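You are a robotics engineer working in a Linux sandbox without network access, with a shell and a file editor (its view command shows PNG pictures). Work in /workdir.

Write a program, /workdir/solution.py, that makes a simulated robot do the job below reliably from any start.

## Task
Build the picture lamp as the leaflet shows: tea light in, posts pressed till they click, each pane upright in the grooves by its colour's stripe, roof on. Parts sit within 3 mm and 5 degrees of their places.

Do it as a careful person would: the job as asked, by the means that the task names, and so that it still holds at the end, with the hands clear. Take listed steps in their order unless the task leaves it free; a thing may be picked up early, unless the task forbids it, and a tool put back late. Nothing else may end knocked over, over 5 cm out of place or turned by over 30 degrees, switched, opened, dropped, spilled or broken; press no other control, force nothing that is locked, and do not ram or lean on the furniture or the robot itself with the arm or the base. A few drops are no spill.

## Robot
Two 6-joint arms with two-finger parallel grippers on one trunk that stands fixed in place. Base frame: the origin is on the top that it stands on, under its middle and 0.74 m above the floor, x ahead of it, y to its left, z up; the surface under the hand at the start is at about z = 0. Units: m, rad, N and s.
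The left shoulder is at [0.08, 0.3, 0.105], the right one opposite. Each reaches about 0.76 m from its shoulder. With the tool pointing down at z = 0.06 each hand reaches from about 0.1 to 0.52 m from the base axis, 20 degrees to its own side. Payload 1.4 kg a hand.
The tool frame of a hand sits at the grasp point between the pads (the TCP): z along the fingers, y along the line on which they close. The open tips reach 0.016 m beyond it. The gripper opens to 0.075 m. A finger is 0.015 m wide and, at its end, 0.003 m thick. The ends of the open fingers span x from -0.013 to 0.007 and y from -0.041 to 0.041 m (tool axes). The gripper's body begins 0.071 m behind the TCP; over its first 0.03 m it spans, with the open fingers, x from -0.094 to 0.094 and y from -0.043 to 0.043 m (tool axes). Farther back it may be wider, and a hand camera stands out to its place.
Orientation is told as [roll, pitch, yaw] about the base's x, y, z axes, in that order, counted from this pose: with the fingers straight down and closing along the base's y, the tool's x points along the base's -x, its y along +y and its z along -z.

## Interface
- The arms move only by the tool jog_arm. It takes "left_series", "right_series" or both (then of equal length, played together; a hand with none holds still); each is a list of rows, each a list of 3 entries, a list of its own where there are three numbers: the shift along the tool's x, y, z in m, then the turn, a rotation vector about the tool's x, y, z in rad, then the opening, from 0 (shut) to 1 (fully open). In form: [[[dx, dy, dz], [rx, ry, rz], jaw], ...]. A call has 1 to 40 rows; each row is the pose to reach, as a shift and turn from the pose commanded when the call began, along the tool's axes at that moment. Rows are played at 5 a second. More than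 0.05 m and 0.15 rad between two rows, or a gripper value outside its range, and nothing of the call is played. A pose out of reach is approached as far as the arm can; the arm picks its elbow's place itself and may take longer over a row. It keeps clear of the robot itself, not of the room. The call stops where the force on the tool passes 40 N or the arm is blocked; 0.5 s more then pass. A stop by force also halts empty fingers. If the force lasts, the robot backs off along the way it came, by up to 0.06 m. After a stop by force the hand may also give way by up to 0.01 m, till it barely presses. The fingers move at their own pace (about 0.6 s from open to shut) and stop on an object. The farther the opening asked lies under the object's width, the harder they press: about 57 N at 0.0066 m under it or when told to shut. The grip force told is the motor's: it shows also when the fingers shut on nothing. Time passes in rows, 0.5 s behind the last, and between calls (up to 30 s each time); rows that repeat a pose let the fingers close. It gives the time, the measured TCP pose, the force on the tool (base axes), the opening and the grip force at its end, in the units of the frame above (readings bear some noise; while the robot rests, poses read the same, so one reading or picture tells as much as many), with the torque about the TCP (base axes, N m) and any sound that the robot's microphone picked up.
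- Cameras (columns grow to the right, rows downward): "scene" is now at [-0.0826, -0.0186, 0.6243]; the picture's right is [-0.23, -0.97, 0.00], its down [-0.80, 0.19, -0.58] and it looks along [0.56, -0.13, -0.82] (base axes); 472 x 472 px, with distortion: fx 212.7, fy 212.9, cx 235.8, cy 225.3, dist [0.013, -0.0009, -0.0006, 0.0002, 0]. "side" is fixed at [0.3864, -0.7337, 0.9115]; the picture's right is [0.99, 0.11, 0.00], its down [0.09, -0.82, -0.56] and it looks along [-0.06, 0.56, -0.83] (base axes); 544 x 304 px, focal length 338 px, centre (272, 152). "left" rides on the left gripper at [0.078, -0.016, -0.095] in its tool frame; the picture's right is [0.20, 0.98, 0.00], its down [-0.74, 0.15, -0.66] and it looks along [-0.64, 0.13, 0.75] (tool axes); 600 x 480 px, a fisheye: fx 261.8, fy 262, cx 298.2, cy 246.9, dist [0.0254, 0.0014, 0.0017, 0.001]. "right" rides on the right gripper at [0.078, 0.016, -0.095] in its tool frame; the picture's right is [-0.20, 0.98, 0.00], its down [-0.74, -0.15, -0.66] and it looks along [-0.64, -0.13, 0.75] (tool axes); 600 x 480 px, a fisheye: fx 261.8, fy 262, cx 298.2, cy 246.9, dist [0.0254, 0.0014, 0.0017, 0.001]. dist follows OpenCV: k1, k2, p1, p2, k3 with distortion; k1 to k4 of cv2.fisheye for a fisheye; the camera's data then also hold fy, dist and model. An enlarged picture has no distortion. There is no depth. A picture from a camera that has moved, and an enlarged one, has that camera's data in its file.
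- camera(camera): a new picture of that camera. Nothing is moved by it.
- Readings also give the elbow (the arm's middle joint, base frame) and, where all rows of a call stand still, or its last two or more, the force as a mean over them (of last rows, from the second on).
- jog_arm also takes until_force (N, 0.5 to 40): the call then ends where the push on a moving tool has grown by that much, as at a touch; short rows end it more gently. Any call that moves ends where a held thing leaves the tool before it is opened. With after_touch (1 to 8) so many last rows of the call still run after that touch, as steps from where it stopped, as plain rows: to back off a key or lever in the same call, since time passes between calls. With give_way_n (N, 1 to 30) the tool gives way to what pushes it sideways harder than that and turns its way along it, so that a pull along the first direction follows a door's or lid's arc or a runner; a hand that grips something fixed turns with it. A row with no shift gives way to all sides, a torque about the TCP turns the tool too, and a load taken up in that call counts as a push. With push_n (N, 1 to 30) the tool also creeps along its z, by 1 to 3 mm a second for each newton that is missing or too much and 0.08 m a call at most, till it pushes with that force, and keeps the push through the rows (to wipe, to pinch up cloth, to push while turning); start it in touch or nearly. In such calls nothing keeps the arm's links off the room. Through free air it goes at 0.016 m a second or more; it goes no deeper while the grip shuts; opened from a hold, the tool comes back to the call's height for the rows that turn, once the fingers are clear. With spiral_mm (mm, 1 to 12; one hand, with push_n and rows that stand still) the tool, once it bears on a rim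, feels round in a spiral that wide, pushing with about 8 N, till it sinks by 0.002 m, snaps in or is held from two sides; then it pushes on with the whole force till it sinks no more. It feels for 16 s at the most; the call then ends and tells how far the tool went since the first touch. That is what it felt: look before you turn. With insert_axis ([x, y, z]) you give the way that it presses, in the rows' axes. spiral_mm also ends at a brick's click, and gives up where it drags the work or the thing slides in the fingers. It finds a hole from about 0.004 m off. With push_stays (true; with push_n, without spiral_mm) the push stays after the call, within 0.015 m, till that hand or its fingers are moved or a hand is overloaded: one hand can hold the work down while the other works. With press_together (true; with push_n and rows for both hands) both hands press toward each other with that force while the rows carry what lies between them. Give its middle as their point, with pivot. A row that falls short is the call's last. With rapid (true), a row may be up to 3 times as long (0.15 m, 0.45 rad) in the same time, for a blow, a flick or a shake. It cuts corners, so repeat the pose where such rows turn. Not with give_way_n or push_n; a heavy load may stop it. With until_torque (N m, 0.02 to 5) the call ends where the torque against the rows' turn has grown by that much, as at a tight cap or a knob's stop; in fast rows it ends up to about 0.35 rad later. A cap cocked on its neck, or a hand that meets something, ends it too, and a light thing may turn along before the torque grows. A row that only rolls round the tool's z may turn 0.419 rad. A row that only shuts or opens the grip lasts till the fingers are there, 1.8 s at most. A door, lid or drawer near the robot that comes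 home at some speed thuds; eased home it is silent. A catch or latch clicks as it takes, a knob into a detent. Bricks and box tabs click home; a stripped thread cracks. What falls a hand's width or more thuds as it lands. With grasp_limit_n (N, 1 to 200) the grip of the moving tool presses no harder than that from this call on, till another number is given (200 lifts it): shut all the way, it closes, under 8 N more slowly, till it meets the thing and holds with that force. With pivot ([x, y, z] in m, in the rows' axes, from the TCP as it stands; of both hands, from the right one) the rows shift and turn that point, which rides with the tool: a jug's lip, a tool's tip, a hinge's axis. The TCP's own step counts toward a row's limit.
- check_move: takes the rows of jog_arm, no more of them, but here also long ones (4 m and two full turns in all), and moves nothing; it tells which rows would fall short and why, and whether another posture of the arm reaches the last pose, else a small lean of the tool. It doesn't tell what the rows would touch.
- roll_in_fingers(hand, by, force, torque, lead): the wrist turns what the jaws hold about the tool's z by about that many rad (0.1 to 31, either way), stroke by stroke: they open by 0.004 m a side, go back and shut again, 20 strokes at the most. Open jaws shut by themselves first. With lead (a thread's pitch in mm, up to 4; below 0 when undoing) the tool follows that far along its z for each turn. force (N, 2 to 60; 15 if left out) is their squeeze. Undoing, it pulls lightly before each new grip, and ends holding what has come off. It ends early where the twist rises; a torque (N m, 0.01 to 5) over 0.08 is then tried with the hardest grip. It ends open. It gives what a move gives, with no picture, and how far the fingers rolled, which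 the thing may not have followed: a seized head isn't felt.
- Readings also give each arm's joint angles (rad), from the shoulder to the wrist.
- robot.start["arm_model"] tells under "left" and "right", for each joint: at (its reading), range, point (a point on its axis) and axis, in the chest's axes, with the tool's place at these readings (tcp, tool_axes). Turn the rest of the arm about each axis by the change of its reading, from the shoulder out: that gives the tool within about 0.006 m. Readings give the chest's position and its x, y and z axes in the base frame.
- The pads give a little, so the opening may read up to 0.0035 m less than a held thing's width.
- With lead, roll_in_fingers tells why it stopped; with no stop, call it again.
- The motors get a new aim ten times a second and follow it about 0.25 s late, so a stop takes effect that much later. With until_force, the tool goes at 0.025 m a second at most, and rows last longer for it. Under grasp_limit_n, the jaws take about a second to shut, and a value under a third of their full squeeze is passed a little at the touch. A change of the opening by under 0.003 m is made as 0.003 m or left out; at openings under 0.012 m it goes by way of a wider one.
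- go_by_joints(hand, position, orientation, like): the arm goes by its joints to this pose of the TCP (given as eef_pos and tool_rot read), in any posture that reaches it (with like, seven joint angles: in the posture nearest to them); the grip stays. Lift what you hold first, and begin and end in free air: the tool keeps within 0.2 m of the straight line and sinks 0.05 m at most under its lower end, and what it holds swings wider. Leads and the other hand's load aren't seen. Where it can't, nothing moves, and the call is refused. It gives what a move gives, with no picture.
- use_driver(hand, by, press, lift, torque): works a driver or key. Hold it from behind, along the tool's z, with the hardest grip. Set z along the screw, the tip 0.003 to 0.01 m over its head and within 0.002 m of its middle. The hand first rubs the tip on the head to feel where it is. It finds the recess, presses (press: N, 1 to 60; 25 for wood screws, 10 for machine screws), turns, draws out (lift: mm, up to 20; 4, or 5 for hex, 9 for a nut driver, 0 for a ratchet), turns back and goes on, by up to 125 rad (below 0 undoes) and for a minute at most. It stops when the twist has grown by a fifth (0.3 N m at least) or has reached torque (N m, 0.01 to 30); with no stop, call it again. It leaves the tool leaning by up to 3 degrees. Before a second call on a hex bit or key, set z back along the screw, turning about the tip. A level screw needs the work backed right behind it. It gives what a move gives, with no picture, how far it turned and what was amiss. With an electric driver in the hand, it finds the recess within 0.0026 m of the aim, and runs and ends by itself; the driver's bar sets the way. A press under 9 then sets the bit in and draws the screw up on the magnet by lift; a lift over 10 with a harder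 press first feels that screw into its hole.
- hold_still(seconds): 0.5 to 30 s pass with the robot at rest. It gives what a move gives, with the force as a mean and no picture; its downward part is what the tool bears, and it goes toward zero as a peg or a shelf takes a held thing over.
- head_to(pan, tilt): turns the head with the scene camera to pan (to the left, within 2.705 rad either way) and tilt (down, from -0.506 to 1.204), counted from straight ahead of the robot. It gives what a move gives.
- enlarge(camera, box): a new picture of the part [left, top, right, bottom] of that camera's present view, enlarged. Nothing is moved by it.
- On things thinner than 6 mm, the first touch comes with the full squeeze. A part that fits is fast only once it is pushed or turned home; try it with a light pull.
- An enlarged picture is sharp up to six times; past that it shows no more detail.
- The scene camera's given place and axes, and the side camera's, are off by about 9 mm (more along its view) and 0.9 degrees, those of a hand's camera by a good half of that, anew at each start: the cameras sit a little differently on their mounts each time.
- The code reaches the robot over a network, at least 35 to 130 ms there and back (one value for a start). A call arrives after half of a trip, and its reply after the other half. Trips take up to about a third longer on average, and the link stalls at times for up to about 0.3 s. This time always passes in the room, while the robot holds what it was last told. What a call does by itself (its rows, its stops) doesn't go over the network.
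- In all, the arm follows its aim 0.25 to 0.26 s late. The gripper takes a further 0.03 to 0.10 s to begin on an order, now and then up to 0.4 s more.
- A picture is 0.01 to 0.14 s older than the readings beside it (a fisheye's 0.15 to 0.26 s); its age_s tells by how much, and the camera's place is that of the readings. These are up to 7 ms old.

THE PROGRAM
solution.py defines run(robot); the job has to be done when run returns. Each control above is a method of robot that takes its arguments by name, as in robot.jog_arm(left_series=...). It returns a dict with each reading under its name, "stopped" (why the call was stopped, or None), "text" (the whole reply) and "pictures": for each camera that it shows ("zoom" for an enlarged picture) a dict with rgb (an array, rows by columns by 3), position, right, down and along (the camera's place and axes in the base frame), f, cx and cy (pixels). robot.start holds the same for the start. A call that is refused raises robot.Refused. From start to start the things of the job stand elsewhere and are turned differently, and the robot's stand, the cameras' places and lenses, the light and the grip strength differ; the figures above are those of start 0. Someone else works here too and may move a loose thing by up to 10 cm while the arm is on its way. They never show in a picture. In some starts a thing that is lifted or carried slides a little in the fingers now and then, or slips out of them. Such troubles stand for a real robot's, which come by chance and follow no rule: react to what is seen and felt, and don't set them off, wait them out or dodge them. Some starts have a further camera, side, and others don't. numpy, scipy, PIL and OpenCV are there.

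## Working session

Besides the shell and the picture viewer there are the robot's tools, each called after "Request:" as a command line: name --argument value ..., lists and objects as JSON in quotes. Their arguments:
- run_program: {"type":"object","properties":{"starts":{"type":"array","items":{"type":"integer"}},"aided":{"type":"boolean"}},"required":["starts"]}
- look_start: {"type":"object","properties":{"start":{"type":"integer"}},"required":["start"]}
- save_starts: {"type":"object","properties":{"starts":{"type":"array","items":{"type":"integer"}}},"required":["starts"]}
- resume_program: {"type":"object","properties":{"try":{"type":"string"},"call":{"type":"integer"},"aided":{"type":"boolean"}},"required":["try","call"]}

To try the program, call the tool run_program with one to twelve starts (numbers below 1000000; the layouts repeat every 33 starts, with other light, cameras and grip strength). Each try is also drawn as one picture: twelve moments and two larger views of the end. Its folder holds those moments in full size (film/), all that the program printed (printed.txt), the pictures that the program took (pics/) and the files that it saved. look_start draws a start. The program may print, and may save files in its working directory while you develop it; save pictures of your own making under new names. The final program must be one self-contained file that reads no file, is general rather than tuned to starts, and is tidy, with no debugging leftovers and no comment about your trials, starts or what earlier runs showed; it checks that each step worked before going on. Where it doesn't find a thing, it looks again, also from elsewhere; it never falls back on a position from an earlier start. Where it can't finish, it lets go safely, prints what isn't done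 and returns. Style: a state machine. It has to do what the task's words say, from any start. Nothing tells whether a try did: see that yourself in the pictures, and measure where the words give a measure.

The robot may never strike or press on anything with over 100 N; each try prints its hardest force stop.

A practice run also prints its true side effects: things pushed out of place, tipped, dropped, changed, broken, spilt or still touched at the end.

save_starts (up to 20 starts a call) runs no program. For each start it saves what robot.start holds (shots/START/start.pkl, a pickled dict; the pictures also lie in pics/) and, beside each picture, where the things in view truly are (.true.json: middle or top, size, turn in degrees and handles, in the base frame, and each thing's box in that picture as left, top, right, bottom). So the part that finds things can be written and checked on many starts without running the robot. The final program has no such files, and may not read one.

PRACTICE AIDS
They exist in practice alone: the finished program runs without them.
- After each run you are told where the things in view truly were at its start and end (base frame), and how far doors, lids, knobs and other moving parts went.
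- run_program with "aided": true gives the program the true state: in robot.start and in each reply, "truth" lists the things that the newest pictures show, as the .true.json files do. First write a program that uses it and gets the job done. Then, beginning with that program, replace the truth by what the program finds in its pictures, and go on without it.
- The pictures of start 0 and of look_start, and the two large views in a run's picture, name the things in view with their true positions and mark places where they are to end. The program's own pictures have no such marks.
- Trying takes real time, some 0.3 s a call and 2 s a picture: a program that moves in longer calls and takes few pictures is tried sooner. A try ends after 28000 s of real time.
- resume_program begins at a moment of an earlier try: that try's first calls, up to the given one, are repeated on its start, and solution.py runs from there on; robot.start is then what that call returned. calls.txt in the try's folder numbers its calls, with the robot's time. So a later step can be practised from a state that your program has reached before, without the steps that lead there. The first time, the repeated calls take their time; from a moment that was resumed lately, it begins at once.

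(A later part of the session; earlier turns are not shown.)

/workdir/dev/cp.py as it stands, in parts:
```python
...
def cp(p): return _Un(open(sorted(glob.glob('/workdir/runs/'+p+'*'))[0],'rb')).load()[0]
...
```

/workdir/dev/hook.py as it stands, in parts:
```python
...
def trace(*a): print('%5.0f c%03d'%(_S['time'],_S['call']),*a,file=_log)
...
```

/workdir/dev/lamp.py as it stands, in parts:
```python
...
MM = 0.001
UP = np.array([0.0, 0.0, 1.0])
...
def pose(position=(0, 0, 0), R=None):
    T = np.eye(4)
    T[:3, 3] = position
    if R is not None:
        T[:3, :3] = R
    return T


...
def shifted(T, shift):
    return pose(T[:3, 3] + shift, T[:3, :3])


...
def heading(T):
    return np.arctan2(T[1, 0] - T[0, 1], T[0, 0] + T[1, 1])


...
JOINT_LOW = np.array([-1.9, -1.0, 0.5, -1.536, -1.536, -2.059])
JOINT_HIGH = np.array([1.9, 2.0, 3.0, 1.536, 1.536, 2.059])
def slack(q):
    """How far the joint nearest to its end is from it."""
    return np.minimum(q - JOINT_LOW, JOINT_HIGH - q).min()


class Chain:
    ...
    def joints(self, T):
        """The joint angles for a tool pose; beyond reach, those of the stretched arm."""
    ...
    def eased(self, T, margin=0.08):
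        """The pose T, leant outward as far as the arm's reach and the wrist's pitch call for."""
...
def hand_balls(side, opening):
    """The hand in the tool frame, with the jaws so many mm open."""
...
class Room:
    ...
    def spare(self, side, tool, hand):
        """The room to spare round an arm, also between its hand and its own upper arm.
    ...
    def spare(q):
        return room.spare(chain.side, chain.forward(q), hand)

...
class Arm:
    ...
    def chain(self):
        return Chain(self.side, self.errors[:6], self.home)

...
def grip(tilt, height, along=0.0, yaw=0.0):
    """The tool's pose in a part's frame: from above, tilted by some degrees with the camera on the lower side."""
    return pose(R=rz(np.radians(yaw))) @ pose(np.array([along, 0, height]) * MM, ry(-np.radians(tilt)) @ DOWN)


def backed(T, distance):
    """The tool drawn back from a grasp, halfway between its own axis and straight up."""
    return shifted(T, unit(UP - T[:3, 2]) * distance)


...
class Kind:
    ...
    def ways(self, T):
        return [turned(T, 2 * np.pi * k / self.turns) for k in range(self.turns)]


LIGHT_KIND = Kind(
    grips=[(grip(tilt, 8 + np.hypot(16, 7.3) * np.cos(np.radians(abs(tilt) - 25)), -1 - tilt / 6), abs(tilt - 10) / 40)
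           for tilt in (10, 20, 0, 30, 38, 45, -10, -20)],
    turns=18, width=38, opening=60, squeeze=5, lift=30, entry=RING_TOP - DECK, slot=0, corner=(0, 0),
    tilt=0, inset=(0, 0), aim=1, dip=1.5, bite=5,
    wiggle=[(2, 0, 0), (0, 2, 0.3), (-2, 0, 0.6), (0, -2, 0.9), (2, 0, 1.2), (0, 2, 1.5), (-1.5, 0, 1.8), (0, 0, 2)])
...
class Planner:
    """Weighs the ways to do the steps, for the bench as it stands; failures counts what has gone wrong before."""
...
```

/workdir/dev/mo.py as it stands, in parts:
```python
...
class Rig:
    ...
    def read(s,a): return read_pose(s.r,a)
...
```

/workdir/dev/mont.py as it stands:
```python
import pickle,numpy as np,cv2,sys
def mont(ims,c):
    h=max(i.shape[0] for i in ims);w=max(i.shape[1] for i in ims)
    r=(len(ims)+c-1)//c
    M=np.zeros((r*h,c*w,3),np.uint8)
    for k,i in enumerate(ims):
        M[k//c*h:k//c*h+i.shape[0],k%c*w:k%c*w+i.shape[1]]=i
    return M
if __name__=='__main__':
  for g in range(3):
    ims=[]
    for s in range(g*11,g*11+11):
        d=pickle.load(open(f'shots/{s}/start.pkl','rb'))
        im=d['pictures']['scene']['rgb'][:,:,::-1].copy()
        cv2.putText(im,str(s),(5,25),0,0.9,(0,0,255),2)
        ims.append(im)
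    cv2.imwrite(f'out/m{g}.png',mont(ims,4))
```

```bash
cd /workdir && grep -E "==|watch|SLIP|SETBACK|part " runs/036_start206/trace.txt | cut -c1-150 | awk '{printf "%s\n",$0}' | head -120; echo /workdir/runs/035_start227/cp/0405_choose.pkl > dev/resume.txt
```

```text
    0 c398 == choose
    0 c398 == turn_lamp
  411 c412 == choose
  411 c412 == reach yellow pane right tilt 20 z 50 cost 1.04
  420 c417 part pane holder 2 0.77 [ -0.2  -0.0  -0.2 |  1.6 -0.0  0.0]
  420 c417 == grasp
  427 c422 == carry
  433 c426 watch [  2.3  -0.7 138.8] rot [-1.2 -6.5 -0.3] F [ 4.7 -3.   2.9] lag [-0.6 -0.2  1.9] inhand [  0.3  -0.3  -0.5 |  0.1  0.2  0.2] open 1.9
  433 c426 == line_up
  436 c430 watch [  1.8   2.  107.9] rot [ 0.  -5.8  0.1] F [ 3.7 -2.8  1.4] lag [ 0.9 -0.7  1.7] inhand [  0.4  -0.3  -0.6 |  0.1  0.3  0.2] open 1.9
  438 c434 watch [  1.    0.8 101.8] rot [-0.  -5.7  0.1] F [ 5.1 -2.9  1.2] lag [ 0.2 -0.8  1. ] inhand [  0.4  -0.3  -0.6 |  0.1  0.3  0.2] open 1.9
  438 c434 == enter
  440 c438 watch [ 0.7 -0.  96.4] rot [-0.  -5.7  0.1] F [ 6.6 -5.2  3.4] lag [0.5 0.  0.7] inhand [  0.4  -0.2  -0.6 |  0.1  0.3  0.2] open 1.9
  443 c443 watch [-0.3 -0.1 95.3] rot [-0.1 -6.3  0.3] F [ 3.8 -2.4  1.2] lag [-1.9 -0.4 -0.5] inhand [  0.4  -0.2  -0.6 |  0.0  0.3  0.2] open 1.9
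  448 c450 watch [ 0.  -0.1 86.9] rot [ 0.2 -0.3  0.1] F [ 0.2 -1.5  2. ] lag [-0.2 -0.8 -2. ] inhand [  0.4  -0.2  -0.6 |  0.0  0.3  0.3] open 1.9
  448 c450 == lower
  451 c454 watch [ 0.3 -0.1 78.6] rot [0.1 0.  0.2] F [ 6.9 -5.8  3.3] lag [-1.  -0.6  0.8] inhand [  0.4  -0.2  -0.6 |  0.1  0.3  0.3] open 1.9
  453 c458 watch [ 0.6 -0.1 63.6] rot [-0.1  0.2  0.2] F [ 6.  -5.8  2.8] lag [-0.5 -0.2  0.3] inhand [  0.4  -0.2  -0.6 |  0.0  0.3  0.3] open 1.9
  456 c461 watch [ 0.5 -0.2 31.1] rot [-0.1  0.2  0.1] F [ 4.3 -2.5  0.5] lag [-0.7  0.2  1. ] inhand [  0.4  -0.2  -0.6 |  0.0  0.3  0.3] open 1.9
  458 c464 watch [ 0.4 -0.3  0.1] rot [-0.3  0.1 -0.1] F [ 4.6 -4.2  0.3] lag [-0.9 -0.5  0.4] inhand [  0.4  -0.2  -0.6 |  0.0  0.3  0.3] open 1.9
  458 c464 == set_down
  459 c465 == release
  463 c467 == inspect
  464 c470 part base yellow pane 0.96 [  0.2   0.0  -0.2 | -0.4 -0.1 -0.1]
  464 c470 == choose
  464 c470 == reach blue pane right tilt 15 z 64 cost 1.34
  474 c475 part pane holder 3 0.80 [ -0.5   0.8  -0.9 |  1.8 -0.2 -0.4]
  474 c475 == grasp
  480 c479 == carry
  482 c483 watch [ 3.7  0.7 59.3] rot [ 0.6 -6.3  0.4] F [-0.3 -2.3 -3.4] lag [ 0.2 -0.3  0.4] inhand [ -2.9   0.9   0.1 | -0.7 -0.9 -0.3] open 1.9
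  482 c483 == line_up
  485 c487 watch [ 0.4 -0.9 29.9] rot [-0.  -5.5  0.2] F [ 1.4 -0.5  1.6] lag [ 0.9  0.3 -1. ] inhand [ -2.9   0.8   0.1 | -0.6 -0.9 -0.3] open 1.9
  487 c491 watch [ 0.  -0.7 21.5] rot [-0.8 -6.6 -0.3] F [ 0.  -1.8 -1.4] lag [ 0.7 -0.4 -0.2] inhand [ -2.9  -0.3   0.1 |  0.0 -0.9 -0.1] open 1.9
  489 c495 watch [ 2.3 -0.6 20.8] rot [-0.4 -6.3 -0.1] F [-1.1 -0.9  0.5] lag [-0.7  0.4  0.2] inhand [ -2.9  -0.7   0.1 |  0.2 -0.8 -0.1] open 1.9
  489 c495 == enter
  490 c499 watch [ 2.5 -0.7 16. ] rot [-0.  -6.4 -0.1] F [2.5 2.4 0.6] lag [-0.2  0.6 -0.3] inhand [ -2.8  -0.5   0.1 |  0.1 -0.8 -0.1] open 1.9
  494 c504 watch [ 0.8  0.1 12.6] rot [ 0.  -7.5  0. ] F [ 2.2 -0.2  1.3] lag [-2.3  0.4 -0.2] inhand [ -2.8  -0.7   0.1 |  0.3 -0.8 -0.1] open 1.9
  497 c509 watch [ 0.1 -0.4  4.7] rot [-0.3 -0.7 -0.3] F [-2.4 -1.1 -2. ] lag [-0.   0.4  0.7] inhand [ -2.9  -0.8   0.1 |  0.3 -0.9 -0.1] open 1.9
  497 c509 == lower
  499 c513 watch [ 1.6 -0.6 -0.9] rot [-0.1 -0.7 -0.2] F [-3.  -3.2 -1.4] lag [-0.7  0.7  0.7] inhand [ -2.9  -0.8   0.1 |  0.3 -0.9 -0.1] open 1.9
  499 c513 == set_down
  501 c514 == release
  504 c516 == choose
  504 c516 == reach blue pane right tilt 30 z 80 cost 0.21
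  510 c521 part pane holder 1 0.92 [ -0.3   0.2  -0.6 |  0.2 -0.0 -0.4]
  510 c521 == grasp
  516 c525 == carry
  522 c529 watch [ -3.7   0.6 140.6] rot [-0.1 -5.4 -0.1] F [-5.3  2.1 -4. ] lag [ 2.1 -0.6  0.8] inhand [ -0.1  -0.3  -0.5 |  0.1 -0.1 -0.0] open 1.9
  522 c529 == line_up
  525 c533 watch [  0.7  -0.2 108.8] rot [-0.1 -5.5  0. ] F [ 4.5 -3.2  2.9] lag [-0.1 -0.2  0.3] inhand [ -0.1  -0.4  -0.5 |  0.1 -0.1 -0.0] open 1.9
  527 c537 watch [  0.9  -0.2 102.3] rot [-0.3 -6.  -0. ] F [ 4.1 -2.6  2.9] lag [0.9 1.  0.7] inhand [ -0.2  -0.3  -0.5 |  0.0 -0.1 -0.1] open 1.9
  527 c537 == enter
  528 c541 watch [ 0.1 -0.5 95.6] rot [-0.2 -5.8 -0.1] F [ 4.8 -2.3  2.6] lag [1.3 0.9 1.2] inhand [  0.0  -0.3  -0.6 |  0.1  0.0 -0.0] open 1.9
  532 c546 watch [ 0.1 -0.1 94.4] rot [ 0.2 -6.8 -0.1] F [ 2.5 -0.2  0.2] lag [-1.1  0.9 -0.4] inhand [  0.2  -0.3  -0.7 |  0.1  0.1 -0.0] open 1.9
  535 c551 watch [ 0.7 -0.1 87.9] rot [ 0.5 -0.5  0. ] F [-2.4  1.6 -1.9] lag [-0.7 -0.5 -0.5] inhand [  0.2  -0.2  -0.7 |  0.0  0.2  0.0] open 1.9
  535 c551 == lower
  538 c555 watch [-0.2 -0.1 79.3] rot [0.2 0.2 0.1] F [ 3.2 -1.2  2. ] lag [0.2 0.2 0.7] inhand [  0.3  -0.3  -0.8 |  0.1  0.3 -0.0] open 1.9
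  540 c559 watch [-0.3 -0.1 62.9] rot [0.2 0.3 0. ] F [ 3.9 -2.8  2.7] lag [-0.1 -0.1  0.6] inhand [  0.3  -0.3  -0.8 |  0.1  0.3  0.0] open 1.9
  543 c562 watch [ 0.1 -0.3 32.5] rot [ 0.1 -0.  -0.1] F [ 3.2 -1.5  2. ] lag [ 0.2  0.9 -0.3] inhand [  0.3  -0.3  -0.8 |  0.1  0.3  0.0] open 1.9
  545 c565 watch [ 0.6 -0.4  3. ] rot [-0.  -0.3 -0.1] F [ 0.2 -0.7  1.1] lag [-0.1  0.4 -2.9] inhand [  0.3  -0.3  -0.8 |  0.1  0.3  0.0] open 1.9
  545 c565 == set_down
  547 c567 == release
  550 c569 == inspect
  552 c572 part base blue pane 0.99 [ -0.1  -0.0  -0.2 | -0.3  0.1 -0.2]
  552 c572 == choose
  552 c572 == reach roof right tilt 50 z 54 cost 0.73
  559 c577 == grasp
  564 c581 == carry
  568 c585 watch [-46.3 -35.2  43.4] rot [ 4.5 -3.9  1.2] F [-0.8  4.4 -0.8] lag [1.3 0.7 5.5] inhand [  0.1  -0.4   0.6 | -0.4 -0.2 -0.2] open 20.5
  572 c586 == line_up
  574 c590 watch [-2.3 -2.2 18.9] rot [ 3.6 -3.8 -0.1] F [-0.6  1.5 -0.7] lag [-0.2 -0.6  0.5] inhand [  0.2  -0.4   0.6 | -0.4 -0.2 -0.2] open 20.5
  576 c594 watch [-2.1 -3.5  9.3] rot [ 3.7 -4.2  0.1] F [0.2 4.5 0.3] lag [-0.4 -0.2  1.7] inhand [  0.1  -0.4   0.6 | -0.4 -0.2 -0.2] open 20.5
  576 c594 == enter
  578 c598 watch [-1.7 -3.5  5.2] rot [ 3.9 -4.   0.1] F [ 1.   3.1 -1.5] lag [-1.1 -0.   1. ] inhand [  0.1  -0.5   0.6 | -0.4 -0.2 -0.2] open 20.5
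  582 c603 watch [1.  0.6 4.3] rot [ 3.8 -3.9 -0.1] F [-1.  -2.4 -0.9] lag [-0.2  1.6  0.6] inhand [  0.2  -0.6   0.5 | -0.4 -0.1 -0.2] open 20.5
  585 c608 watch [1.1 0.4 3.2] rot [0.  0.1 0.2] F [-2.4 -4.8 -5. ] lag [-0.7 -0.3 -1.1] inhand [  0.3  -0.6   0.4 | -0.3  0.1 -0.2] open 20.5
  585 c608 == lower
  588 c612 watch [1.  0.1 1.7] rot [0.  0.2 0.2] F [0.3 4.3 1.7] lag [-0.6 -0.2 -1.4] inhand [  0.3  -0.5   0.4 | -0.3  0.1 -0.2] open 20.5
  588 c612 == set_down
  591 c614 == release
  594 c616 == inspect
  596 c619 part base roof 0.94 [  0.9   0.5   0.5 |  0.0 -0.3  0.1]
  596 c619 == choose
  596 c619 == finish
```

Request:
resume_program --try "035_start227" --call 405

```text
start 227: the program ran to its end; ended at 589 s after 217 calls; force stops 0; side effects: none; picture: runs/037_start227/film.png
truly, at the start (base frame, m): picture lamp base middle [0.411, -0.137, 0.013], turned 66.0 degrees; electric tea light middle [0.236, -0.06, 0.018], turned 50.0 degrees; red picture pane middle [0.273, -0.33, 0.054], turned -96.0 degrees; blue picture pane middle [0.192, -0.321, 0.054], turned -96.0 degrees; green picture pane middle [0.317, -0.335, 0.054], turned -96.0 degrees; yellow picture pane middle [0.234, -0.326, 0.054], turned -96.0 degrees; picture lamp roof middle [0.339, 0.095, 0.028], turned -116.0 degrees; corner post middle [0.168, 0.137, 0.06], turned -99.0 degrees; corner post middle [0.161, 0.092, 0.06], turned -99.0 degrees; corner post middle [0.154, 0.048, 0.06], turned -99.0 degrees; corner post middle [0.148, 0.003, 0.06], turned -99.0 degrees; pane holder middle [0.253, -0.328, 0.012], turned -96.0 degrees; picture lamp leaflet middle [0.642, -0.067, 0.133], turned -95.0 degrees; post holder middle [0.158, 0.07, 0.015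], turned -99.0 degrees; mug middle [0.731, 0.492, 0.048], turned 47.0 degrees
truly, at the end (base frame, m): picture lamp base middle [0.411, -0.137, 0.013], turned 66.0 degrees; electric tea light middle [0.411, -0.137, 0.037], turned 22.0 degrees; red picture pane middle [0.455, -0.157, 0.068], turned 66.0 degrees; blue picture pane middle [0.431, -0.093, 0.068], turned -24.0 degrees; green picture pane middle [0.368, -0.118, 0.068], turned 66.0 degrees; yellow picture pane middle [0.392, -0.181, 0.068], turned -24.0 degrees; picture lamp roof middle [0.412, -0.137, 0.138], turned 156.0 degrees; corner post middle [0.475, -0.113, 0.064], turned -115.0 degrees; corner post middle [0.387, -0.074, 0.064], turned -114.0 degrees; corner post middle [0.435, -0.201, 0.064], turned 156.0 degrees; corner post middle [0.348, -0.161, 0.064], turned -115.0 degrees; pane holder middle [0.253, -0.327, 0.012], turned -96.0 degrees
The lamp is built.
```

```bash
cd /workdir
cat > dev/summ.sh <<'EOF'
#!/bin/bash
# summary of the traces of a run
for d in /workdir/runs/$1_*; do t=$d/trace.txt; echo "$(basename $d) withdraw $(grep -c '== withdraw' $t) slip $(grep -c SLIP $t) turn $(grep -c '== turn_lamp' $t) reach $(grep -c '== reach' $t) maxcost $(grep -o 'cost [0-9.]*' $t | cut -d' ' -f2 | sort -n | tail -1) $(grep SETBACK $t | sed 's/.*\(c[0-9]*\) !! SETBACK Setback/\1/' | head -${2:-4} | tr '\n' ' ')"; done
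EOF
chmod +x dev/summ.sh; dev/summ.sh 035 2
```

```text
035_start198 withdraw 0 slip 1 turn 2 reach 10 maxcost 0.83 
035_start199 withdraw 0 slip 0 turn 1 reach 10 maxcost 2.44 
035_start200 withdraw 0 slip 3 turn 1 reach 10 maxcost 1.72 
035_start201 withdraw 0 slip 0 turn 2 reach 10 maxcost 0.63 
035_start202 withdraw 1 slip 3 turn 1 reach 10 maxcost 0.43 
035_start203 withdraw 0 slip 1 turn 0 reach 10 maxcost 1.18 
035_start206 withdraw 0 slip 1 turn 0 reach 7 maxcost 0.37 c398('no arm can bring the yellow pane to its place') c408('no arm can bring the yellow pane to its place') 
035_start209 withdraw 0 slip 0 turn 2 reach 10 maxcost 0.61 
035_start216 withdraw 0 slip 2 turn 1 reach 10 maxcost 0.47 
035_start219 withdraw 0 slip 1 turn 1 reach 10 maxcost 0.51 
035_start227 withdraw 0 slip 2 turn 0 reach 8 maxcost 1.53 c417('there is no free way for the left arm') c422('there is no free way for the left arm') 
035_start228 withdraw 0 slip 0 turn 1 reach 10 maxcost 0.28 
```

Request:
run_program --starts '[231,232,233,234,239,245,252,260,253,261,236,255]'

```text
start 231: the program ran to its end; ended at 642 s after 598 calls; force stops 0; side effects: none; picture: runs/038_start231/film.png
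truly, at the start (base frame, m): picture lamp base middle [0.309, -0.168, 0.013], turned -65.0 degrees; electric tea light middle [0.244, -0.367, 0.018], turned 19.0 degrees; red picture pane middle [0.505, -0.401, 0.054], turned -81.0 degrees; blue picture pane middle [0.425, -0.414, 0.054], turned -81.0 degrees; green picture pane middle [0.549, -0.394, 0.054], turned -81.0 degrees; yellow picture pane middle [0.466, -0.407, 0.054], turned -81.0 degrees; picture lamp roof middle [0.277, 0.114, 0.028], turned -81.0 degrees; corner post middle [0.115, 0.044, 0.06], turned -52.0 degrees; corner post middle [0.142, 0.008, 0.06], turned -52.0 degrees; corner post middle [0.17, -0.027, 0.06], turned -52.0 degrees; corner post middle [0.197, -0.063, 0.06], turned -52.0 degrees; mug middle [0.22, 0.548, 0.048], turned 93.0 degrees; pane holder middle [0.486, -0.404, 0.012], turned -81.0 degrees; post holder middle [0.156, -0.01, 0.015], turned -52.0 degrees; picture lamp leaflet middle [0.64, -0.06, 0.133], turned -44.0 degrees
truly, at the end (base frame, m): picture lamp base middle [0.307, -0.172, 0.013], turned -85.0 degrees; electric tea light middle [0.307, -0.173, 0.037], turned 50.0 degrees; red picture pane middle [0.259, -0.176, 0.068], turned 95.0 degrees; blue picture pane middle [0.312, -0.22, 0.068], turned 5.0 degrees; green picture pane middle [0.355, -0.169, 0.068], turned 94.0 degrees; yellow picture pane middle [0.303, -0.124, 0.068], turned 5.0 degrees; picture lamp roof middle [0.307, -0.172, 0.138], turned -175.0 degrees; corner post middle [0.263, -0.224, 0.064], turned -175.0 degrees; corner post middle [0.255, -0.129, 0.064], turned -86.0 degrees; corner post middle [0.359, -0.216, 0.064], turned -83.0 degrees; corner post middle [0.351, -0.12, 0.064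], turned -84.0 degrees
The lamp is built.

start 232: the program ran to its end; ended at 607 s after 634 calls; force stops 0; side effects: none; picture: runs/038_start232/film.png
truly, at the start (base frame, m): picture lamp base middle [0.358, 0.041, 0.013], turned 138.0 degrees; electric tea light middle [0.097, 0.115, 0.018], turned 156.0 degrees; red picture pane middle [0.238, -0.123, 0.054], turned -145.0 degrees; blue picture pane middle [0.192, -0.056, 0.054], turned -145.0 degrees; green picture pane middle [0.264, -0.16, 0.054], turned -145.0 degrees; yellow picture pane middle [0.216, -0.091, 0.054], turned -145.0 degrees; picture lamp roof middle [0.505, 0.203, 0.028], turned -172.0 degrees; corner post middle [0.382, 0.416, 0.06], turned -108.0 degrees; corner post middle [0.368, 0.373, 0.06], turned -108.0 degrees; corner post middle [0.354, 0.331, 0.06], turned -108.0 degrees; corner post middle [0.341, 0.288, 0.06], turned -108.0 degrees; post holder middle [0.361, 0.352, 0.015], turned -108.0 degrees; pane holder middle [0.227, -0.107, 0.012], turned -145.0 degrees; picture lamp leaflet middle [0.558, -0.173, 0.133], turned -133.0 degrees; snake plant middle [0.176, -0.595, 0.25], turned -112.0 degrees
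truly, at the end (base frame, m): picture lamp base middle [0.358, 0.041, 0.013], turned 138.0 degrees; electric tea light middle [0.358, 0.041, 0.037], turned 177.0 degrees; red picture pane middle [0.39, 0.076, 0.068], turned -42.0 degrees; blue picture pane middle [0.322, 0.072, 0.068], turned -132.0 degrees; green picture pane middle [0.326, 0.005, 0.068], turned -42.0 degrees; yellow picture pane middle [0.394, 0.009, 0.068], turned -132.0 degrees; picture lamp roof middle [0.358, 0.041, 0.138], turned 139.0 degrees; corner post middle [0.29, 0.037, 0.064], turned -131.0 degrees; corner post middle [0.354, 0.108, 0.064], turned -131.0 degrees; corner post middle [0.362, -0.027, 0.064], turned -132.0 degrees; corner post middle [0.426, 0.045, 0.064], turned -131.0 degrees; post holder middle [0.361, 0.352, 0.015], turned -107.0 degrees; picture lamp leaflet middle [0.558, -0.173, 0.133], turned -133.0 degrees
The lamp is built.

start 233: the program ran to its end; ended at 65 s after 62 calls; force stops 0; side effects: none; picture: runs/038_start233/film.png
truly, at the start (base frame, m): picture lamp base middle [0.394, 0.323, 0.013], turned 164.0 degrees; electric tea light middle [0.142, 0.273, 0.018], turned 175.0 degrees; red picture pane middle [0.326, 0.082, 0.054], turned -96.0 degrees; blue picture pane middle [0.245, 0.091, 0.054], turned -96.0 degrees; green picture pane middle [0.371, 0.077, 0.054], turned -96.0 degrees; yellow picture pane middle [0.287, 0.086, 0.054], turned -96.0 degrees; picture lamp roof middle [0.461, 0.645, 0.028], turned -67.0 degrees; corner post middle [0.319, 0.682, 0.06], turned -131.0 degrees; corner post middle [0.289, 0.648, 0.06], turned -131.0 degrees; corner post middle [0.26, 0.614, 0.06], turned -131.0 degrees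; corner post middle [0.23, 0.58, 0.06], turned -131.0 degrees; snake plant middle [0.598, -0.282, 0.25], turned -74.0 degrees; picture lamp leaflet middle [0.645, 0.313, 0.133], turned -94.0 degrees; pane holder middle [0.307, 0.084, 0.012], turned -96.0 degrees; post holder middle [0.275, 0.631, 0.015], turned -131.0 degrees
truly, at the end (base frame, m): picture lamp base middle [0.394, 0.323, 0.013], turned 164.0 degrees; electric tea light middle [0.142, 0.273, 0.018], turned 175.0 degrees; red picture pane middle [0.326, 0.082, 0.054], turned -96.0 degrees; blue picture pane middle [0.245, 0.091, 0.054], turned -96.0 degrees; green picture pane middle [0.371, 0.077, 0.054], turned -96.0 degrees; yellow picture pane middle [0.287, 0.086, 0.054], turned -96.0 degrees; picture lamp roof middle [0.461, 0.645, 0.028], turned -67.0 degrees; corner post middle [0.319, 0.682, 0.06], turned -131.0 degrees; corner post middle [0.289, 0.648, 0.06], turned -131.0 degrees; corner post middle [0.26, 0.614, 0.06], turned -131.0 degrees; corner post middle [0.23, 0.58, 0.06], turned -131.0 degrees
DEV c13 no arm can bring the tea light to its place
DEV c20 no arm can bring the tea light to its place
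DEV c27 no arm can bring the tea light to its place
DEV c34 no arm can bring the tea light to its place
DEV c41 no arm can bring the tea light to its place
DEV c48 no arm can bring the tea light to its place
DEV c55 no arm can bring the tea light to its place
DEV c62 no arm can bring the tea light to its place
Not done: tea light, post 1, post 2, post 3, post 4, green pane, yellow pane, red pane, blue pane, roof; no arm can bring the tea light to its place.

start 234: the program ran to its end; ended at 687 s after 584 calls; force stops 0; side effects: none; picture: runs/038_start234/film.png
truly, at the start (base frame, m): picture lamp base middle [0.424, 0.086, 0.013], turned 106.0 degrees; electric tea light middle [0.186, 0.066, 0.018], turned -37.0 degrees; red picture pane middle [0.444, -0.237, 0.054], turned -121.0 degrees; blue picture pane middle [0.374, -0.194, 0.054], turned -121.0 degrees; green picture pane middle [0.482, -0.26, 0.054], turned -121.0 degrees; yellow picture pane middle [0.41, -0.216, 0.054], turned -121.0 degrees; picture lamp roof middle [0.435, 0.322, 0.028], turned -7.0 degrees; corner post middle [0.223, 0.358, 0.06], turned -71.0 degrees; corner post middle [0.238, 0.315, 0.06], turned -71.0 degrees; corner post middle [0.253, 0.273, 0.06], turned -71.0 degrees; corner post middle [0.268, 0.23, 0.06], turned -71.0 degrees; pane holder middle [0.427, -0.226, 0.012], turned -121.0 degrees; post holder middle [0.246, 0.294, 0.015], turned -71.0 degrees; picture lamp leaflet middle [0.679, 0.146, 0.133], turned -82.0 degrees; snake plant middle [0.75, -0.493, 0.25], turned -64.0 degrees
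truly, at the end (base frame, m): picture lamp base middle [0.439, 0.073, 0.013], turned 122.0 degrees; electric tea light middle [0.44, 0.073, 0.037], turned 11.0 degrees; red picture pane middle [0.48, 0.098, 0.068], turned -58.0 degrees; blue picture pane middle [0.413, 0.114, 0.068], turned -148.0 degrees; green picture pane middle [0.399, 0.047, 0.068], turned -58.0 degrees; yellow picture pane middle [0.464, 0.033, 0.068], turned -148.0 degrees; picture lamp roof middle [0.44, 0.074, 0.138], turned -58.0 degrees; corner post middle [0.373, 0.088, 0.064], turned -148.0 degrees; corner post middle [0.424, 0.007, 0.064], turned -148.0 degrees; corner post middle [0.505, 0.058, 0.064], turned -148.0 degrees; corner post middle [0.454, 0.139, 0.064], turned -58.0 degrees; post holder middle [0.246, 0.294, 0.015], turned -71.0 degrees
The lamp is built.

start 239: the program ran to its end; ended at 648 s after 645 calls; force stops 0; side effects: none; picture: runs/038_start239/film.png
truly, at the start (base frame, m): picture lamp base middle [0.462, -0.121, 0.013], turned 166.0 degrees; electric tea light middle [0.208, -0.071, 0.018], turned 149.0 degrees; red picture pane middle [0.232, -0.323, 0.054], turned -84.0 degrees; blue picture pane middle [0.151, -0.331, 0.054], turned -84.0 degrees; green picture pane middle [0.276, -0.319, 0.054], turned -84.0 degrees; yellow picture pane middle [0.193, -0.327, 0.054], turned -84.0 degrees; picture lamp roof middle [0.499, 0.156, 0.028], turned 6.0 degrees; corner post middle [0.219, 0.225, 0.06], turned -92.0 degrees; corner post middle [0.217, 0.18, 0.06], turned -92.0 degrees; corner post middle [0.215, 0.135, 0.06], turned -92.0 degrees; corner post middle [0.214, 0.09, 0.06], turned -92.0 degrees; pane holder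 middle [0.212, -0.325, 0.012], turned -84.0 degrees; post holder middle [0.216, 0.157, 0.015], turned -92.0 degrees; picture lamp leaflet middle [0.688, -0.107, 0.133], turned -95.0 degrees; snake plant middle [0.629, -0.655, 0.25], turned -75.0 degrees; mug middle [0.76, 0.558, 0.048], turned 45.0 degrees
truly, at the end (base frame, m): picture lamp base middle [0.461, -0.123, 0.013], turned 143.0 degrees; electric tea light middle [0.461, -0.124, 0.037], turned 91.0 degrees; red picture pane middle [0.49, -0.085, 0.068], turned -37.0 degrees; blue picture pane middle [0.423, -0.094, 0.068], turned 52.0 degrees; green picture pane middle [0.432, -0.162, 0.068], turned -37.0 degrees; yellow picture pane middle [0.499, -0.152, 0.068], turned 53.0 degrees; picture lamp roof middle [0.462, -0.123, 0.138], turned -37.0 degrees; corner post middle [0.394, -0.132, 0.064], turned 143.0 degrees; corner post middle [0.528, -0.114, 0.064], turned 145.0 degrees; corner post middle [0.47, -0.191, 0.064], turned 144.0 degrees; corner post middle [0.452, -0.056, 0.064], turned -126.0 degrees
The lamp is built.

start 245: the program ran to its end; ended at 629 s after 608 calls; force stops 0; side effects: none; picture: runs/038_start245/film.png
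truly, at the start (base frame, m): picture lamp base middle [0.383, -0.001, 0.013], turned 126.0 degrees; electric tea light middle [0.257, 0.15, 0.018], turned -98.0 degrees; red picture pane middle [0.204, -0.14, 0.054], turned -157.0 degrees; blue picture pane middle [0.172, -0.065, 0.054], turned -157.0 degrees; green picture pane middle [0.221, -0.181, 0.054], turned -157.0 degrees; yellow picture pane middle [0.188, -0.103, 0.054], turned -157.0 degrees; picture lamp roof middle [0.556, 0.185, 0.028], turned -69.0 degrees; corner post middle [0.496, 0.319, 0.06], turned -167.0 degrees; corner post middle [0.453, 0.309, 0.06], turned -167.0 degrees; corner post middle [0.409, 0.298, 0.06], turned -167.0 degrees; corner post middle [0.365, 0.288, 0.06], turned -167.0 degrees; post holder middle [0.431, 0.303, 0.015], turned -167.0 degrees; snake plant middle [0.102, -0.557, 0.25], turned -119.0 degrees; pane holder middle [0.196, -0.122, 0.012], turned -157.0 degrees; picture lamp leaflet middle [0.506, -0.179, 0.133], turned -139.0 degrees
truly, at the end (base frame, m): picture lamp base middle [0.375, -0.007, 0.013], turned 105.0 degrees; electric tea light middle [0.374, -0.007, 0.037], turned -126.0 degrees; red picture pane middle [0.421, 0.006, 0.068], turned -75.0 degrees; blue picture pane middle [0.362, 0.04, 0.068], turned -165.0 degrees; green picture pane middle [0.328, -0.019, 0.068], turned -75.0 degrees; yellow picture pane middle [0.388, -0.053, 0.068], turned -165.0 degrees; picture lamp roof middle [0.375, -0.007, 0.138], turned -165.0 degrees; corner post middle [0.434, -0.04, 0.064], turned 105.0 degrees; corner post middle [0.341, -0.066, 0.064], turned 106.0 degrees; corner post middle [0.408, 0.052, 0.064], turned 105.0 degrees; corner post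 middle [0.316, 0.027, 0.064], turned 105.0 degrees; picture lamp leaflet middle [0.506, -0.179, 0.133], turned -139.0 degrees; post holder middle [0.431, 0.304, 0.015], turned -167.0 degrees
The lamp is built.

start 252: the program ran to its end; ended at 584 s after 567 calls; force stops 0; side effects: none; picture: runs/038_start252/film.png
truly, at the start (base frame, m): picture lamp base middle [0.375, -0.004, 0.013], turned -34.0 degrees; electric tea light middle [0.232, 0.084, 0.018], turned 83.0 degrees; red picture pane middle [0.177, -0.035, 0.054], turned -138.0 degrees; blue picture pane middle [0.123, 0.026, 0.054], turned -138.0 degrees; green picture pane middle [0.206, -0.068, 0.054], turned -138.0 degrees; yellow picture pane middle [0.151, -0.005, 0.054], turned -138.0 degrees; picture lamp roof middle [0.608, 0.162, 0.028], turned -1.0 degrees; corner post middle [0.444, 0.245, 0.06], turned -136.0 degrees; corner post middle [0.412, 0.213, 0.06], turned -136.0 degrees; corner post middle [0.38, 0.182, 0.06], turned -136.0 degrees; corner post middle [0.348, 0.15, 0.06], turned -136.0 degrees; post holder middle [0.396, 0.198, 0.015], turned -136.0 degrees; picture lamp leaflet middle [0.577, -0.17, 0.133], turned -137.0 degrees; pane holder middle [0.164, -0.02, 0.012], turned -138.0 degrees; snake plant middle [0.115, -0.587, 0.25], turned -117.0 degrees
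truly, at the end (base frame, m): picture lamp base middle [0.375, -0.004, 0.013], turned -34.0 degrees; electric tea light middle [0.375, -0.004, 0.037], turned 105.0 degrees; red picture pane middle [0.348, -0.043, 0.068], turned -34.0 degrees; blue picture pane middle [0.414, -0.031, 0.068], turned -124.0 degrees; green picture pane middle [0.402, 0.036, 0.068], turned -34.0 degrees; yellow picture pane middle [0.334, 0.023, 0.068], turned -124.0 degrees; picture lamp roof middle [0.374, -0.004, 0.138], turned -34.0 degrees; corner post middle [0.362, 0.063, 0.064], turned -124.0 degrees; corner post middle [0.308, -0.017, 0.064], turned -124.0 degrees; corner post middle [0.441, 0.009, 0.064], turned -124.0 degrees; corner post middle [0.388, -0.07, 0.064], turned -125.0 degrees
DEV c330 the pane holder is not where it was
The lamp is built.

start 260: the program ran to its end; ended at 629 s after 591 calls; force stops 0; side effects: none; picture: runs/038_start260/film.png
truly, at the start (base frame, m): picture lamp base middle [0.411, -0.137, 0.013], turned 66.0 degrees; electric tea light middle [0.236, -0.06, 0.018], turned 50.0 degrees; red picture pane middle [0.273, -0.33, 0.054], turned -96.0 degrees; blue picture pane middle [0.192, -0.321, 0.054], turned -96.0 degrees; green picture pane middle [0.317, -0.335, 0.054], turned -96.0 degrees; yellow picture pane middle [0.234, -0.326, 0.054], turned -96.0 degrees; picture lamp roof middle [0.339, 0.095, 0.028], turned -116.0 degrees; corner post middle [0.168, 0.137, 0.06], turned -99.0 degrees; corner post middle [0.161, 0.092, 0.06], turned -99.0 degrees; corner post middle [0.154, 0.048, 0.06], turned -99.0 degrees; corner post middle [0.148, 0.003, 0.06], turned -99.0 degrees; pane holder middle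 [0.253, -0.328, 0.012], turned -96.0 degrees; picture lamp leaflet middle [0.642, -0.067, 0.133], turned -95.0 degrees; post holder middle [0.158, 0.07, 0.015], turned -99.0 degrees; mug middle [0.731, 0.492, 0.048], turned 47.0 degrees
truly, at the end (base frame, m): picture lamp base middle [0.411, -0.137, 0.013], turned 66.0 degrees; electric tea light middle [0.412, -0.137, 0.037], turned 9.0 degrees; red picture pane middle [0.455, -0.157, 0.068], turned 66.0 degrees; blue picture pane middle [0.431, -0.093, 0.068], turned -24.0 degrees; green picture pane middle [0.368, -0.117, 0.068], turned 66.0 degrees; yellow picture pane middle [0.392, -0.181, 0.068], turned -24.0 degrees; picture lamp roof middle [0.412, -0.138, 0.138], turned 156.0 degrees; corner post middle [0.475, -0.113, 0.064], turned -113.0 degrees; corner post middle [0.387, -0.074, 0.064], turned -113.0 degrees; corner post middle [0.435, -0.201, 0.064], turned 156.0 degrees; corner post middle [0.348, -0.161, 0.064], turned -115.0 degrees; pane holder middle [0.253, -0.327, 0.012], turned -96.0 degrees
The lamp is built.

start 253: the program ran to its end; ended at 694 s after 665 calls; force stops 0; side effects: none; picture: runs/038_start253/film.png
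truly, at the start (base frame, m): picture lamp base middle [0.472, -0.022, 0.013], turned 2.0 degrees; electric tea light middle [0.172, -0.019, 0.018], turned -116.0 degrees; red picture pane middle [0.425, -0.265, 0.054], turned -120.0 degrees; blue picture pane middle [0.355, -0.225, 0.054], turned -120.0 degrees; green picture pane middle [0.464, -0.287, 0.054], turned -120.0 degrees; yellow picture pane middle [0.391, -0.246, 0.054], turned -120.0 degrees; picture lamp roof middle [0.431, 0.323, 0.028], turned 42.0 degrees; corner post middle [0.253, 0.289, 0.06], turned -118.0 degrees; corner post middle [0.232, 0.249, 0.06], turned -118.0 degrees; corner post middle [0.211, 0.21, 0.06], turned -118.0 degrees; corner post middle [0.189, 0.17, 0.06], turned -118.0 degrees; pane holder middle [0.408, -0.255, 0.012], turned -120.0 degrees; post holder middle [0.221, 0.23, 0.015], turned -118.0 degrees; picture lamp leaflet middle [0.695, 0.094, 0.133], turned -79.0 degrees
truly, at the end (base frame, m): picture lamp base middle [0.47, -0.022, 0.013], turned -19.0 degrees; electric tea light middle [0.47, -0.022, 0.037], turned -174.0 degrees; red picture pane middle [0.454, -0.068, 0.068], turned 161.0 degrees; blue picture pane middle [0.515, -0.038, 0.068], turned -109.0 degrees; green picture pane middle [0.485, 0.023, 0.068], turned 161.0 degrees; yellow picture pane middle [0.425, -0.006, 0.068], turned -109.0 degrees; picture lamp roof middle [0.47, -0.023, 0.138], turned -19.0 degrees; corner post middle [0.409, -0.052, 0.064], turned 67.0 degrees; corner post middle [0.531, 0.007, 0.064], turned 161.0 degrees; corner post middle [0.44, 0.039, 0.064], turned 160.0 degrees; corner post middle [0.499, -0.083, 0.064], turned 161.0 degrees; pane holder middle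 [0.408, -0.255, 0.012], turned -120.0 degrees; post holder middle [0.223, 0.229, 0.015], turned -119.0 degrees
The lamp is built.

start 261: the program ran to its end; ended at 563 s after 533 calls; force stops 0; side effects: none; picture: runs/038_start261/film.png
truly, at the start (base frame, m): picture lamp base middle [0.366, -0.257, 0.013], turned 33.0 degrees; electric tea light middle [0.153, -0.263, 0.018], turned 157.0 degrees; red picture pane middle [0.326, -0.513, 0.054], turned -94.0 degrees; blue picture pane middle [0.245, -0.508, 0.054], turned -94.0 degrees; green picture pane middle [0.371, -0.516, 0.054], turned -94.0 degrees; yellow picture pane middle [0.287, -0.511, 0.054], turned -94.0 degrees; picture lamp roof middle [0.491, 0.03, 0.028], turned 72.0 degrees; corner post middle [0.211, 0.088, 0.06], turned -54.0 degrees; corner post middle [0.237, 0.052, 0.06], turned -54.0 degrees; corner post middle [0.264, 0.015, 0.06], turned -54.0 degrees; corner post middle [0.29, -0.021, 0.06], turned -54.0 degrees; pane holder middle [0.307, -0.512, 0.012], turned -94.0 degrees; post holder middle [0.25, 0.033, 0.015], turned -54.0 degrees; mug middle [0.706, 0.402, 0.048], turned 54.0 degrees
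truly, at the end (base frame, m): picture lamp base middle [0.361, -0.258, 0.013], turned 52.0 degrees; electric tea light middle [0.361, -0.257, 0.037], turned -144.0 degrees; red picture pane middle [0.399, -0.287, 0.068], turned 51.0 degrees; blue picture pane middle [0.39, -0.22, 0.068], turned -38.0 degrees; green picture pane middle [0.323, -0.227, 0.068], turned 52.0 degrees; yellow picture pane middle [0.331, -0.295, 0.068], turned -38.0 degrees; picture lamp roof middle [0.361, -0.257, 0.138], turned 52.0 degrees; corner post middle [0.294, -0.266, 0.064], turned -38.0 degrees; corner post middle [0.369, -0.325, 0.064], turned -38.0 degrees; corner post middle [0.353, -0.19, 0.064], turned -38.0 degrees; corner post middle [0.428, -0.249, 0.064], turned -38.0 degrees
The lamp is built.

start 236: the program ran to its end; ended at 554 s after 565 calls; force stops 0; side effects: none; picture: runs/038_start236/film.png
truly, at the start (base frame, m): picture lamp base middle [0.251, 0.16, 0.013], turned 22.0 degrees; electric tea light middle [0.065, 0.122, 0.018], turned -166.0 degrees; red picture pane middle [0.22, -0.17, 0.054], turned -124.0 degrees; blue picture pane middle [0.153, -0.125, 0.054], turned -124.0 degrees; green picture pane middle [0.257, -0.195, 0.054], turned -124.0 degrees; yellow picture pane middle [0.187, -0.148, 0.054], turned -124.0 degrees; picture lamp roof middle [0.496, 0.136, 0.028], turned -139.0 degrees; corner post middle [0.498, 0.345, 0.06], turned -136.0 degrees; corner post middle [0.465, 0.314, 0.06], turned -136.0 degrees; corner post middle [0.433, 0.283, 0.06], turned -136.0 degrees; corner post middle [0.4, 0.252, 0.06], turned -136.0 degrees; snake plant middle [0.026, -0.611, 0.25], turned -121.0 degrees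; pane holder middle [0.204, -0.159, 0.012], turned -124.0 degrees; post holder middle [0.449, 0.299, 0.015], turned -136.0 degrees; picture lamp leaflet middle [0.513, -0.175, 0.133], turned -142.0 degrees
truly, at the end (base frame, m): picture lamp base middle [0.251, 0.16, 0.013], turned 22.0 degrees; electric tea light middle [0.252, 0.16, 0.037], turned -150.0 degrees; red picture pane middle [0.27, 0.116, 0.068], turned 22.0 degrees; blue picture pane middle [0.296, 0.178, 0.068], turned -68.0 degrees; green picture pane middle [0.234, 0.204, 0.068], turned 22.0 degrees; yellow picture pane middle [0.207, 0.142, 0.068], turned -68.0 degrees; picture lamp roof middle [0.252, 0.159, 0.138], turned -158.0 degrees; corner post middle [0.225, 0.097, 0.064], turned 112.0 degrees; corner post middle [0.189, 0.186, 0.064], turned 112.0 degrees; corner post middle [0.278, 0.222, 0.064], turned -68.0 degrees; corner post middle [0.314, 0.133, 0.064], turned -158.0 degrees; picture lamp leaflet middle [0.513, -0.175, 0.133], turned -142.0 degrees; post holder middle [0.449, 0.299, 0.015], turned -136.0 degrees
DEV c117 the post holder is not where it was
The lamp is built.

start 255: the program ran to its end; ended at 547 s after 567 calls; force stops 0; side effects: none; picture: runs/038_start255/film.png
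truly, at the start (base frame, m): picture lamp base middle [0.319, 0.211, 0.013], turned -175.0 degrees; electric tea light middle [0.141, 0.092, 0.018], turned -80.0 degrees; red picture pane middle [0.416, -0.007, 0.054], turned -71.0 degrees; blue picture pane middle [0.339, -0.034, 0.054], turned -71.0 degrees; green picture pane middle [0.458, 0.007, 0.054], turned -71.0 degrees; yellow picture pane middle [0.379, -0.02, 0.054], turned -71.0 degrees; picture lamp roof middle [0.361, 0.441, 0.028], turned 8.0 degrees; corner post middle [0.16, 0.62, 0.06], turned -105.0 degrees; corner post middle [0.148, 0.576, 0.06], turned -105.0 degrees; corner post middle [0.137, 0.532, 0.06], turned -105.0 degrees; corner post middle [0.125, 0.489, 0.06], turned -105.0 degrees; picture lamp leaflet middle [0.571, 0.303, 0.133], turned -91.0 degrees; snake plant middle [0.624, -0.346, 0.25], turned -69.0 degrees; pane holder middle [0.397, -0.014, 0.012], turned -71.0 degrees; post holder middle [0.143, 0.554, 0.015], turned -105.0 degrees
truly, at the end (base frame, m): picture lamp base middle [0.319, 0.211, 0.013], turned -175.0 degrees; electric tea light middle [0.318, 0.211, 0.037], turned -34.0 degrees; red picture pane middle [0.315, 0.258, 0.068], turned 5.0 degrees; blue picture pane middle [0.271, 0.207, 0.068], turned -85.0 degrees; green picture pane middle [0.323, 0.163, 0.068], turned 5.0 degrees; yellow picture pane middle [0.367, 0.215, 0.068], turned -85.0 degrees; picture lamp roof middle [0.32, 0.211, 0.138], turned 5.0 degrees; corner post middle [0.371, 0.167, 0.064], turned -177.0 degrees; corner post middle [0.275, 0.159, 0.064], turned -175.0 degrees; corner post middle [0.363, 0.263, 0.064], turned -175.0 degrees; corner post middle [0.267, 0.255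, 0.064], turned -175.0 degrees; picture lamp leaflet middle [0.571, 0.303, 0.133], turned -91.0 degrees
The lamp is built.
```

```bash
cd /workdir && dev/summ.sh 038 1; cat > /tmp/t4.py <<'EOF'
exec(open('/workdir/dev/cp.py').read())
for name in ('038_start233/cp/0013_choose','035_start200/cp/00*_choose'):
  job=cp(name); b=job.bench
  print(b.light.T[:3,3]*1000, np.degrees(heading(b.light.T)))
  for arm in b.arms:
    room=b.room(arm); hand=hand_balls(arm.side,60)
    for tilt in (-30,-20,-10,0,10,20,30,38,45,55):
      G=grip(tilt, 8 + np.hypot(16, 7.3) * np.cos(np.radians(abs(tilt) - 25)), -1 - tilt / 6)
      out=[]
      for k,turn in enumerate(LIGHT_KIND.ways(np.eye(4))):
        tool=pose(b.light.T[:3,3])@turn@G; chain=arm.chain
        poses = [tool, shifted(tool, UP * 30 * MM * 0.7)] + [chain.eased(backed(tool, way), 0.2) for way in (0.03, 0.06)]
        sl=[slack(chain.joints(T)) for T in poses]; cl=[room.spare(arm.side,T,hand) for T in poses]
        if min(sl)>-0.05 and min(cl)>-0.008:
            q=chain.joints(poses[int(np.argmin(sl))]); j=np.argmin(np.minimum(q-JOINT_LOW,JOINT_HIGH-q))
            out.append('%d:j%d %.2f c%d %.0f'%(k*20,j,min(sl),np.argmin(cl),min(cl)*1000))
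      print(arm.side,tilt,' | '.join(out))
EOF
python3 /tmp/t4.py
```

```text
038_start231 withdraw 1 slip 7 turn 2 reach 10 maxcost 0.83 
038_start232 withdraw 0 slip 0 turn 0 reach 11 maxcost 1.22 
038_start233 withdraw 0 slip 0 turn 0 reach 0 maxcost  c013('no arm can bring the tea light to its place') 
038_start234 withdraw 0 slip 1 turn 2 reach 10 maxcost 0.78 
038_start236 withdraw 0 slip 5 turn 0 reach 11 maxcost 1.13 c117('the post holder is not where it was') 
038_start239 withdraw 0 slip 1 turn 1 reach 11 maxcost 1.33 
038_start245 withdraw 0 slip 4 turn 2 reach 10 maxcost 0.42 
038_start252 withdraw 0 slip 5 turn 0 reach 11 maxcost 0.63 c330('the pane holder is not where it was') 
038_start253 withdraw 2 slip 4 turn 1 reach 10 maxcost 0.77 
038_start255 withdraw 0 slip 0 turn 0 reach 10 maxcost 1.17 
038_start260 withdraw 0 slip 1 turn 0 reach 11 maxcost 1.38 
038_start261 withdraw 0 slip 0 turn 1 reach 10 maxcost 0.30 
[133.76 280.3    0.  ] 14.825702668999707
left -30 20:j3 0.20 c0 -2
left -20 20:j3 0.20 c0 -1
left -10 20:j3 0.20 c3 -6
left 0 
left 10 
left 20 
left 30 
left 38 
left 45 
left 55 
right -30 320:j2 0.02 c0 0
right -20 
right -10 
right 0 
right 10 
right 20 
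right 30 
right 38 
right 45 120:j2 0.56 c0 -8
right 55 
[138.64 272.07   0.  ] -62.964008446423605
left -30 0:j3 0.20 c0 -4 | 20:j3 0.20 c0 3 | 40:j3 0.20 c0 -5
left -20 20:j3 0.20 c0 4
left -10 20:j3 0.20 c3 -2
left 0 
left 10 
left 20 
left 30 
left 38 
left 45 
left 55 
right -30 320:j5 0.08 c0 9
right -20 
right -10 
right 0 
right 10 
right 20 
right 30 
right 38 120:j2 0.35 c0 -7
right 45 120:j0 0.58 c0 2 | 140:j2 0.04 c3 2
right 55 
```

```bash
cd /workdir && grep -B14 "SETBACK" runs/038_start252/trace.txt | cut -c1-170;  grep -B14 "SETBACK" runs/038_start236/trace.txt | cut -c1-170; cat dev/multi.py | head -20
```

```text
  323 c324    jog left 1 {'grasp_limit_n': 200} F [0.1, 0.2, -0.3] open 0.0221 {}
  325 c325 == inspect
  326 c328    fit 166 sup 0.90/2144 [ -1.5  -1.1   0.4 | -0.1  0.2 -0.3] sd [0.  0.  0.1] match 0.87
  326 c328    kf left base chi 1.4 off [-0.   0.3 -0.1  1.  -1.3  1.3] slop [  0.3   0.5  -2.1 |  0.1 -0.1 -0.0] at [378.2  -4.9] 146.1
  326 c328    fit 167 sup 0.97/198 [  0.5   0.3  -0.2 | -0.1 -0.2  0.1] sd [3.1 2.1 1.9] match 0.97
  326 c328    fit 168 sup 0.74/162 [  0.3   0.5  -0.1 | -0.7  0.3  3.3] sd [ 9.8 14.6  3.1] match 0.74
  326 c328    fit 169 sup 0.97/200 [  0.8   0.6  -0.2 |  2.1 -1.5  0.2] sd [3.1 2.2 1.9] match 0.97
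  326 c328    fit 170 sup 0.94/116 [  0.3   0.5  -0.2 | -0.3 -0.7  0.4] sd [178.7 187.9 226.9] match 0.94
  326 c328    fit 171 sup 0.98/194 [  0.2   0.7  -0.0 |  0.5  0.4 -0.1] sd [2.9 2.  1.9] match 0.98
  326 c328 part base red pane 0.97 [ -0.3  -0.5  -0.2 | -0.1  0.2  0.1]
  326 c328 == choose
  326 c328 == reach green pane left tilt 30 z 80 cost 0.14
  332 c330    fit 172 sup 0.83/737 [  2.9  -0.9   3.0 | -1.3 -0.5  0.1] sd [0.1 0.1 0.2] match 0.83
  332 c330    fit 173 sup 0.82/181 [ -0.3  -0.2  -0.5 |  0.5  0.9 -0.2] sd [0.2 0.1 0.3] match 0.80
  332 c330 !! SETBACK Setback('the pane holder is not where it was')
  103 c106 watch [-0.3  0.3  3.4] rot [-0.1 -0.1 -0.2] F [2.2 0.9 1.2] lag [ 0.6 -0.3 -0.6] inhand [  1.7   0.2   1.0 | -0.3 -0.1 -0.2] open 15.0
  103 c106 == lower
  106 c109    fit 57 sup 0.98/336 [ -0.2  -0.6  -0.2 |  0.0  0.1 -0.2] sd [0.1 0.1 0.1] match 0.98
  106 c109    kf left base chi 5.4 off [ 0.4  0.  -0.7  2.3 -0.1  3.3] slop [ -0.0   0.4   2.1 |  0.5 -0.4  0.0] at [253.2 164.3] 22.1
  106 c110    fit 58 sup 0.85/399 [ -0.0  -0.0   0.0 |  0.0  0.0  0.0] sd [0.2 0.3 0.2] match 0.85
  106 c110 watch [-0.2  0.1  1.5] rot [-0.1 -0.1 -0.2] F [-0.8  0.9  1.8] lag [-0.1  0.1 -1.3] inhand [  1.7   0.1   1.0 | -0.3 -0.1 -0.3] open 15.0
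  106 c110 == press_home
  109 c112    jog left 3 {} F [0.6, -1.1, 11.8] open 0.015 {'heard': 'snap'}
  111 c113 == release
  112 c114    jog left 1 {'grasp_limit_n': 200} F [0.9, -0.2, 1.7] open 0.036 {}
  114 c115 == choose
  114 c115 == reach post 3 left tilt 20 z 94 cost 0.16
  119 c117    fit 59 sup 0.87/730 [  0.9   2.4  -1.5 |  0.7  0.0  0.2] sd [0.1 0.1 0.2] match 0.82
  119 c117    fit 60 sup 0.83/89 [ -0.2  -0.4   0.7 |  0.0 -0.1  0.0] sd [0.3 0.5 1. ] match 0.83
  119 c117 !! SETBACK Setback('the post holder is not where it was')
import cv2, numpy as np, sys
sys.path.insert(0,'/workdir/dev'); from mont import mont
ims=[]
for a in sys.argv[2:]:
    r,n=a.split(':'); n,*k=n.split('/'); im=cv2.imread('/workdir/runs/%s_start%s/fits/%03d.jpg'%(*r.split('_'),int(n)))
    ims+=[im[:,600*int(j):600*int(j)+600] for j in (k[0] if k else '0')]
if all(not i[482:].any() for i in ims): ims=[i[:480] for i in ims]
c=int(sys.argv[1]); ims+=[ims[0]*0]*(-len(ims)%c)
im=np.vstack([np.hstack(ims[i:i+c]) for i in range(0,len(ims),c)]); f=min(1,1500/im.shape[1])
cv2.imwrite('/workdir/out/a.png',cv2.resize(im,None,fx=f,fy=f,interpolation=cv2.INTER_AREA))
```

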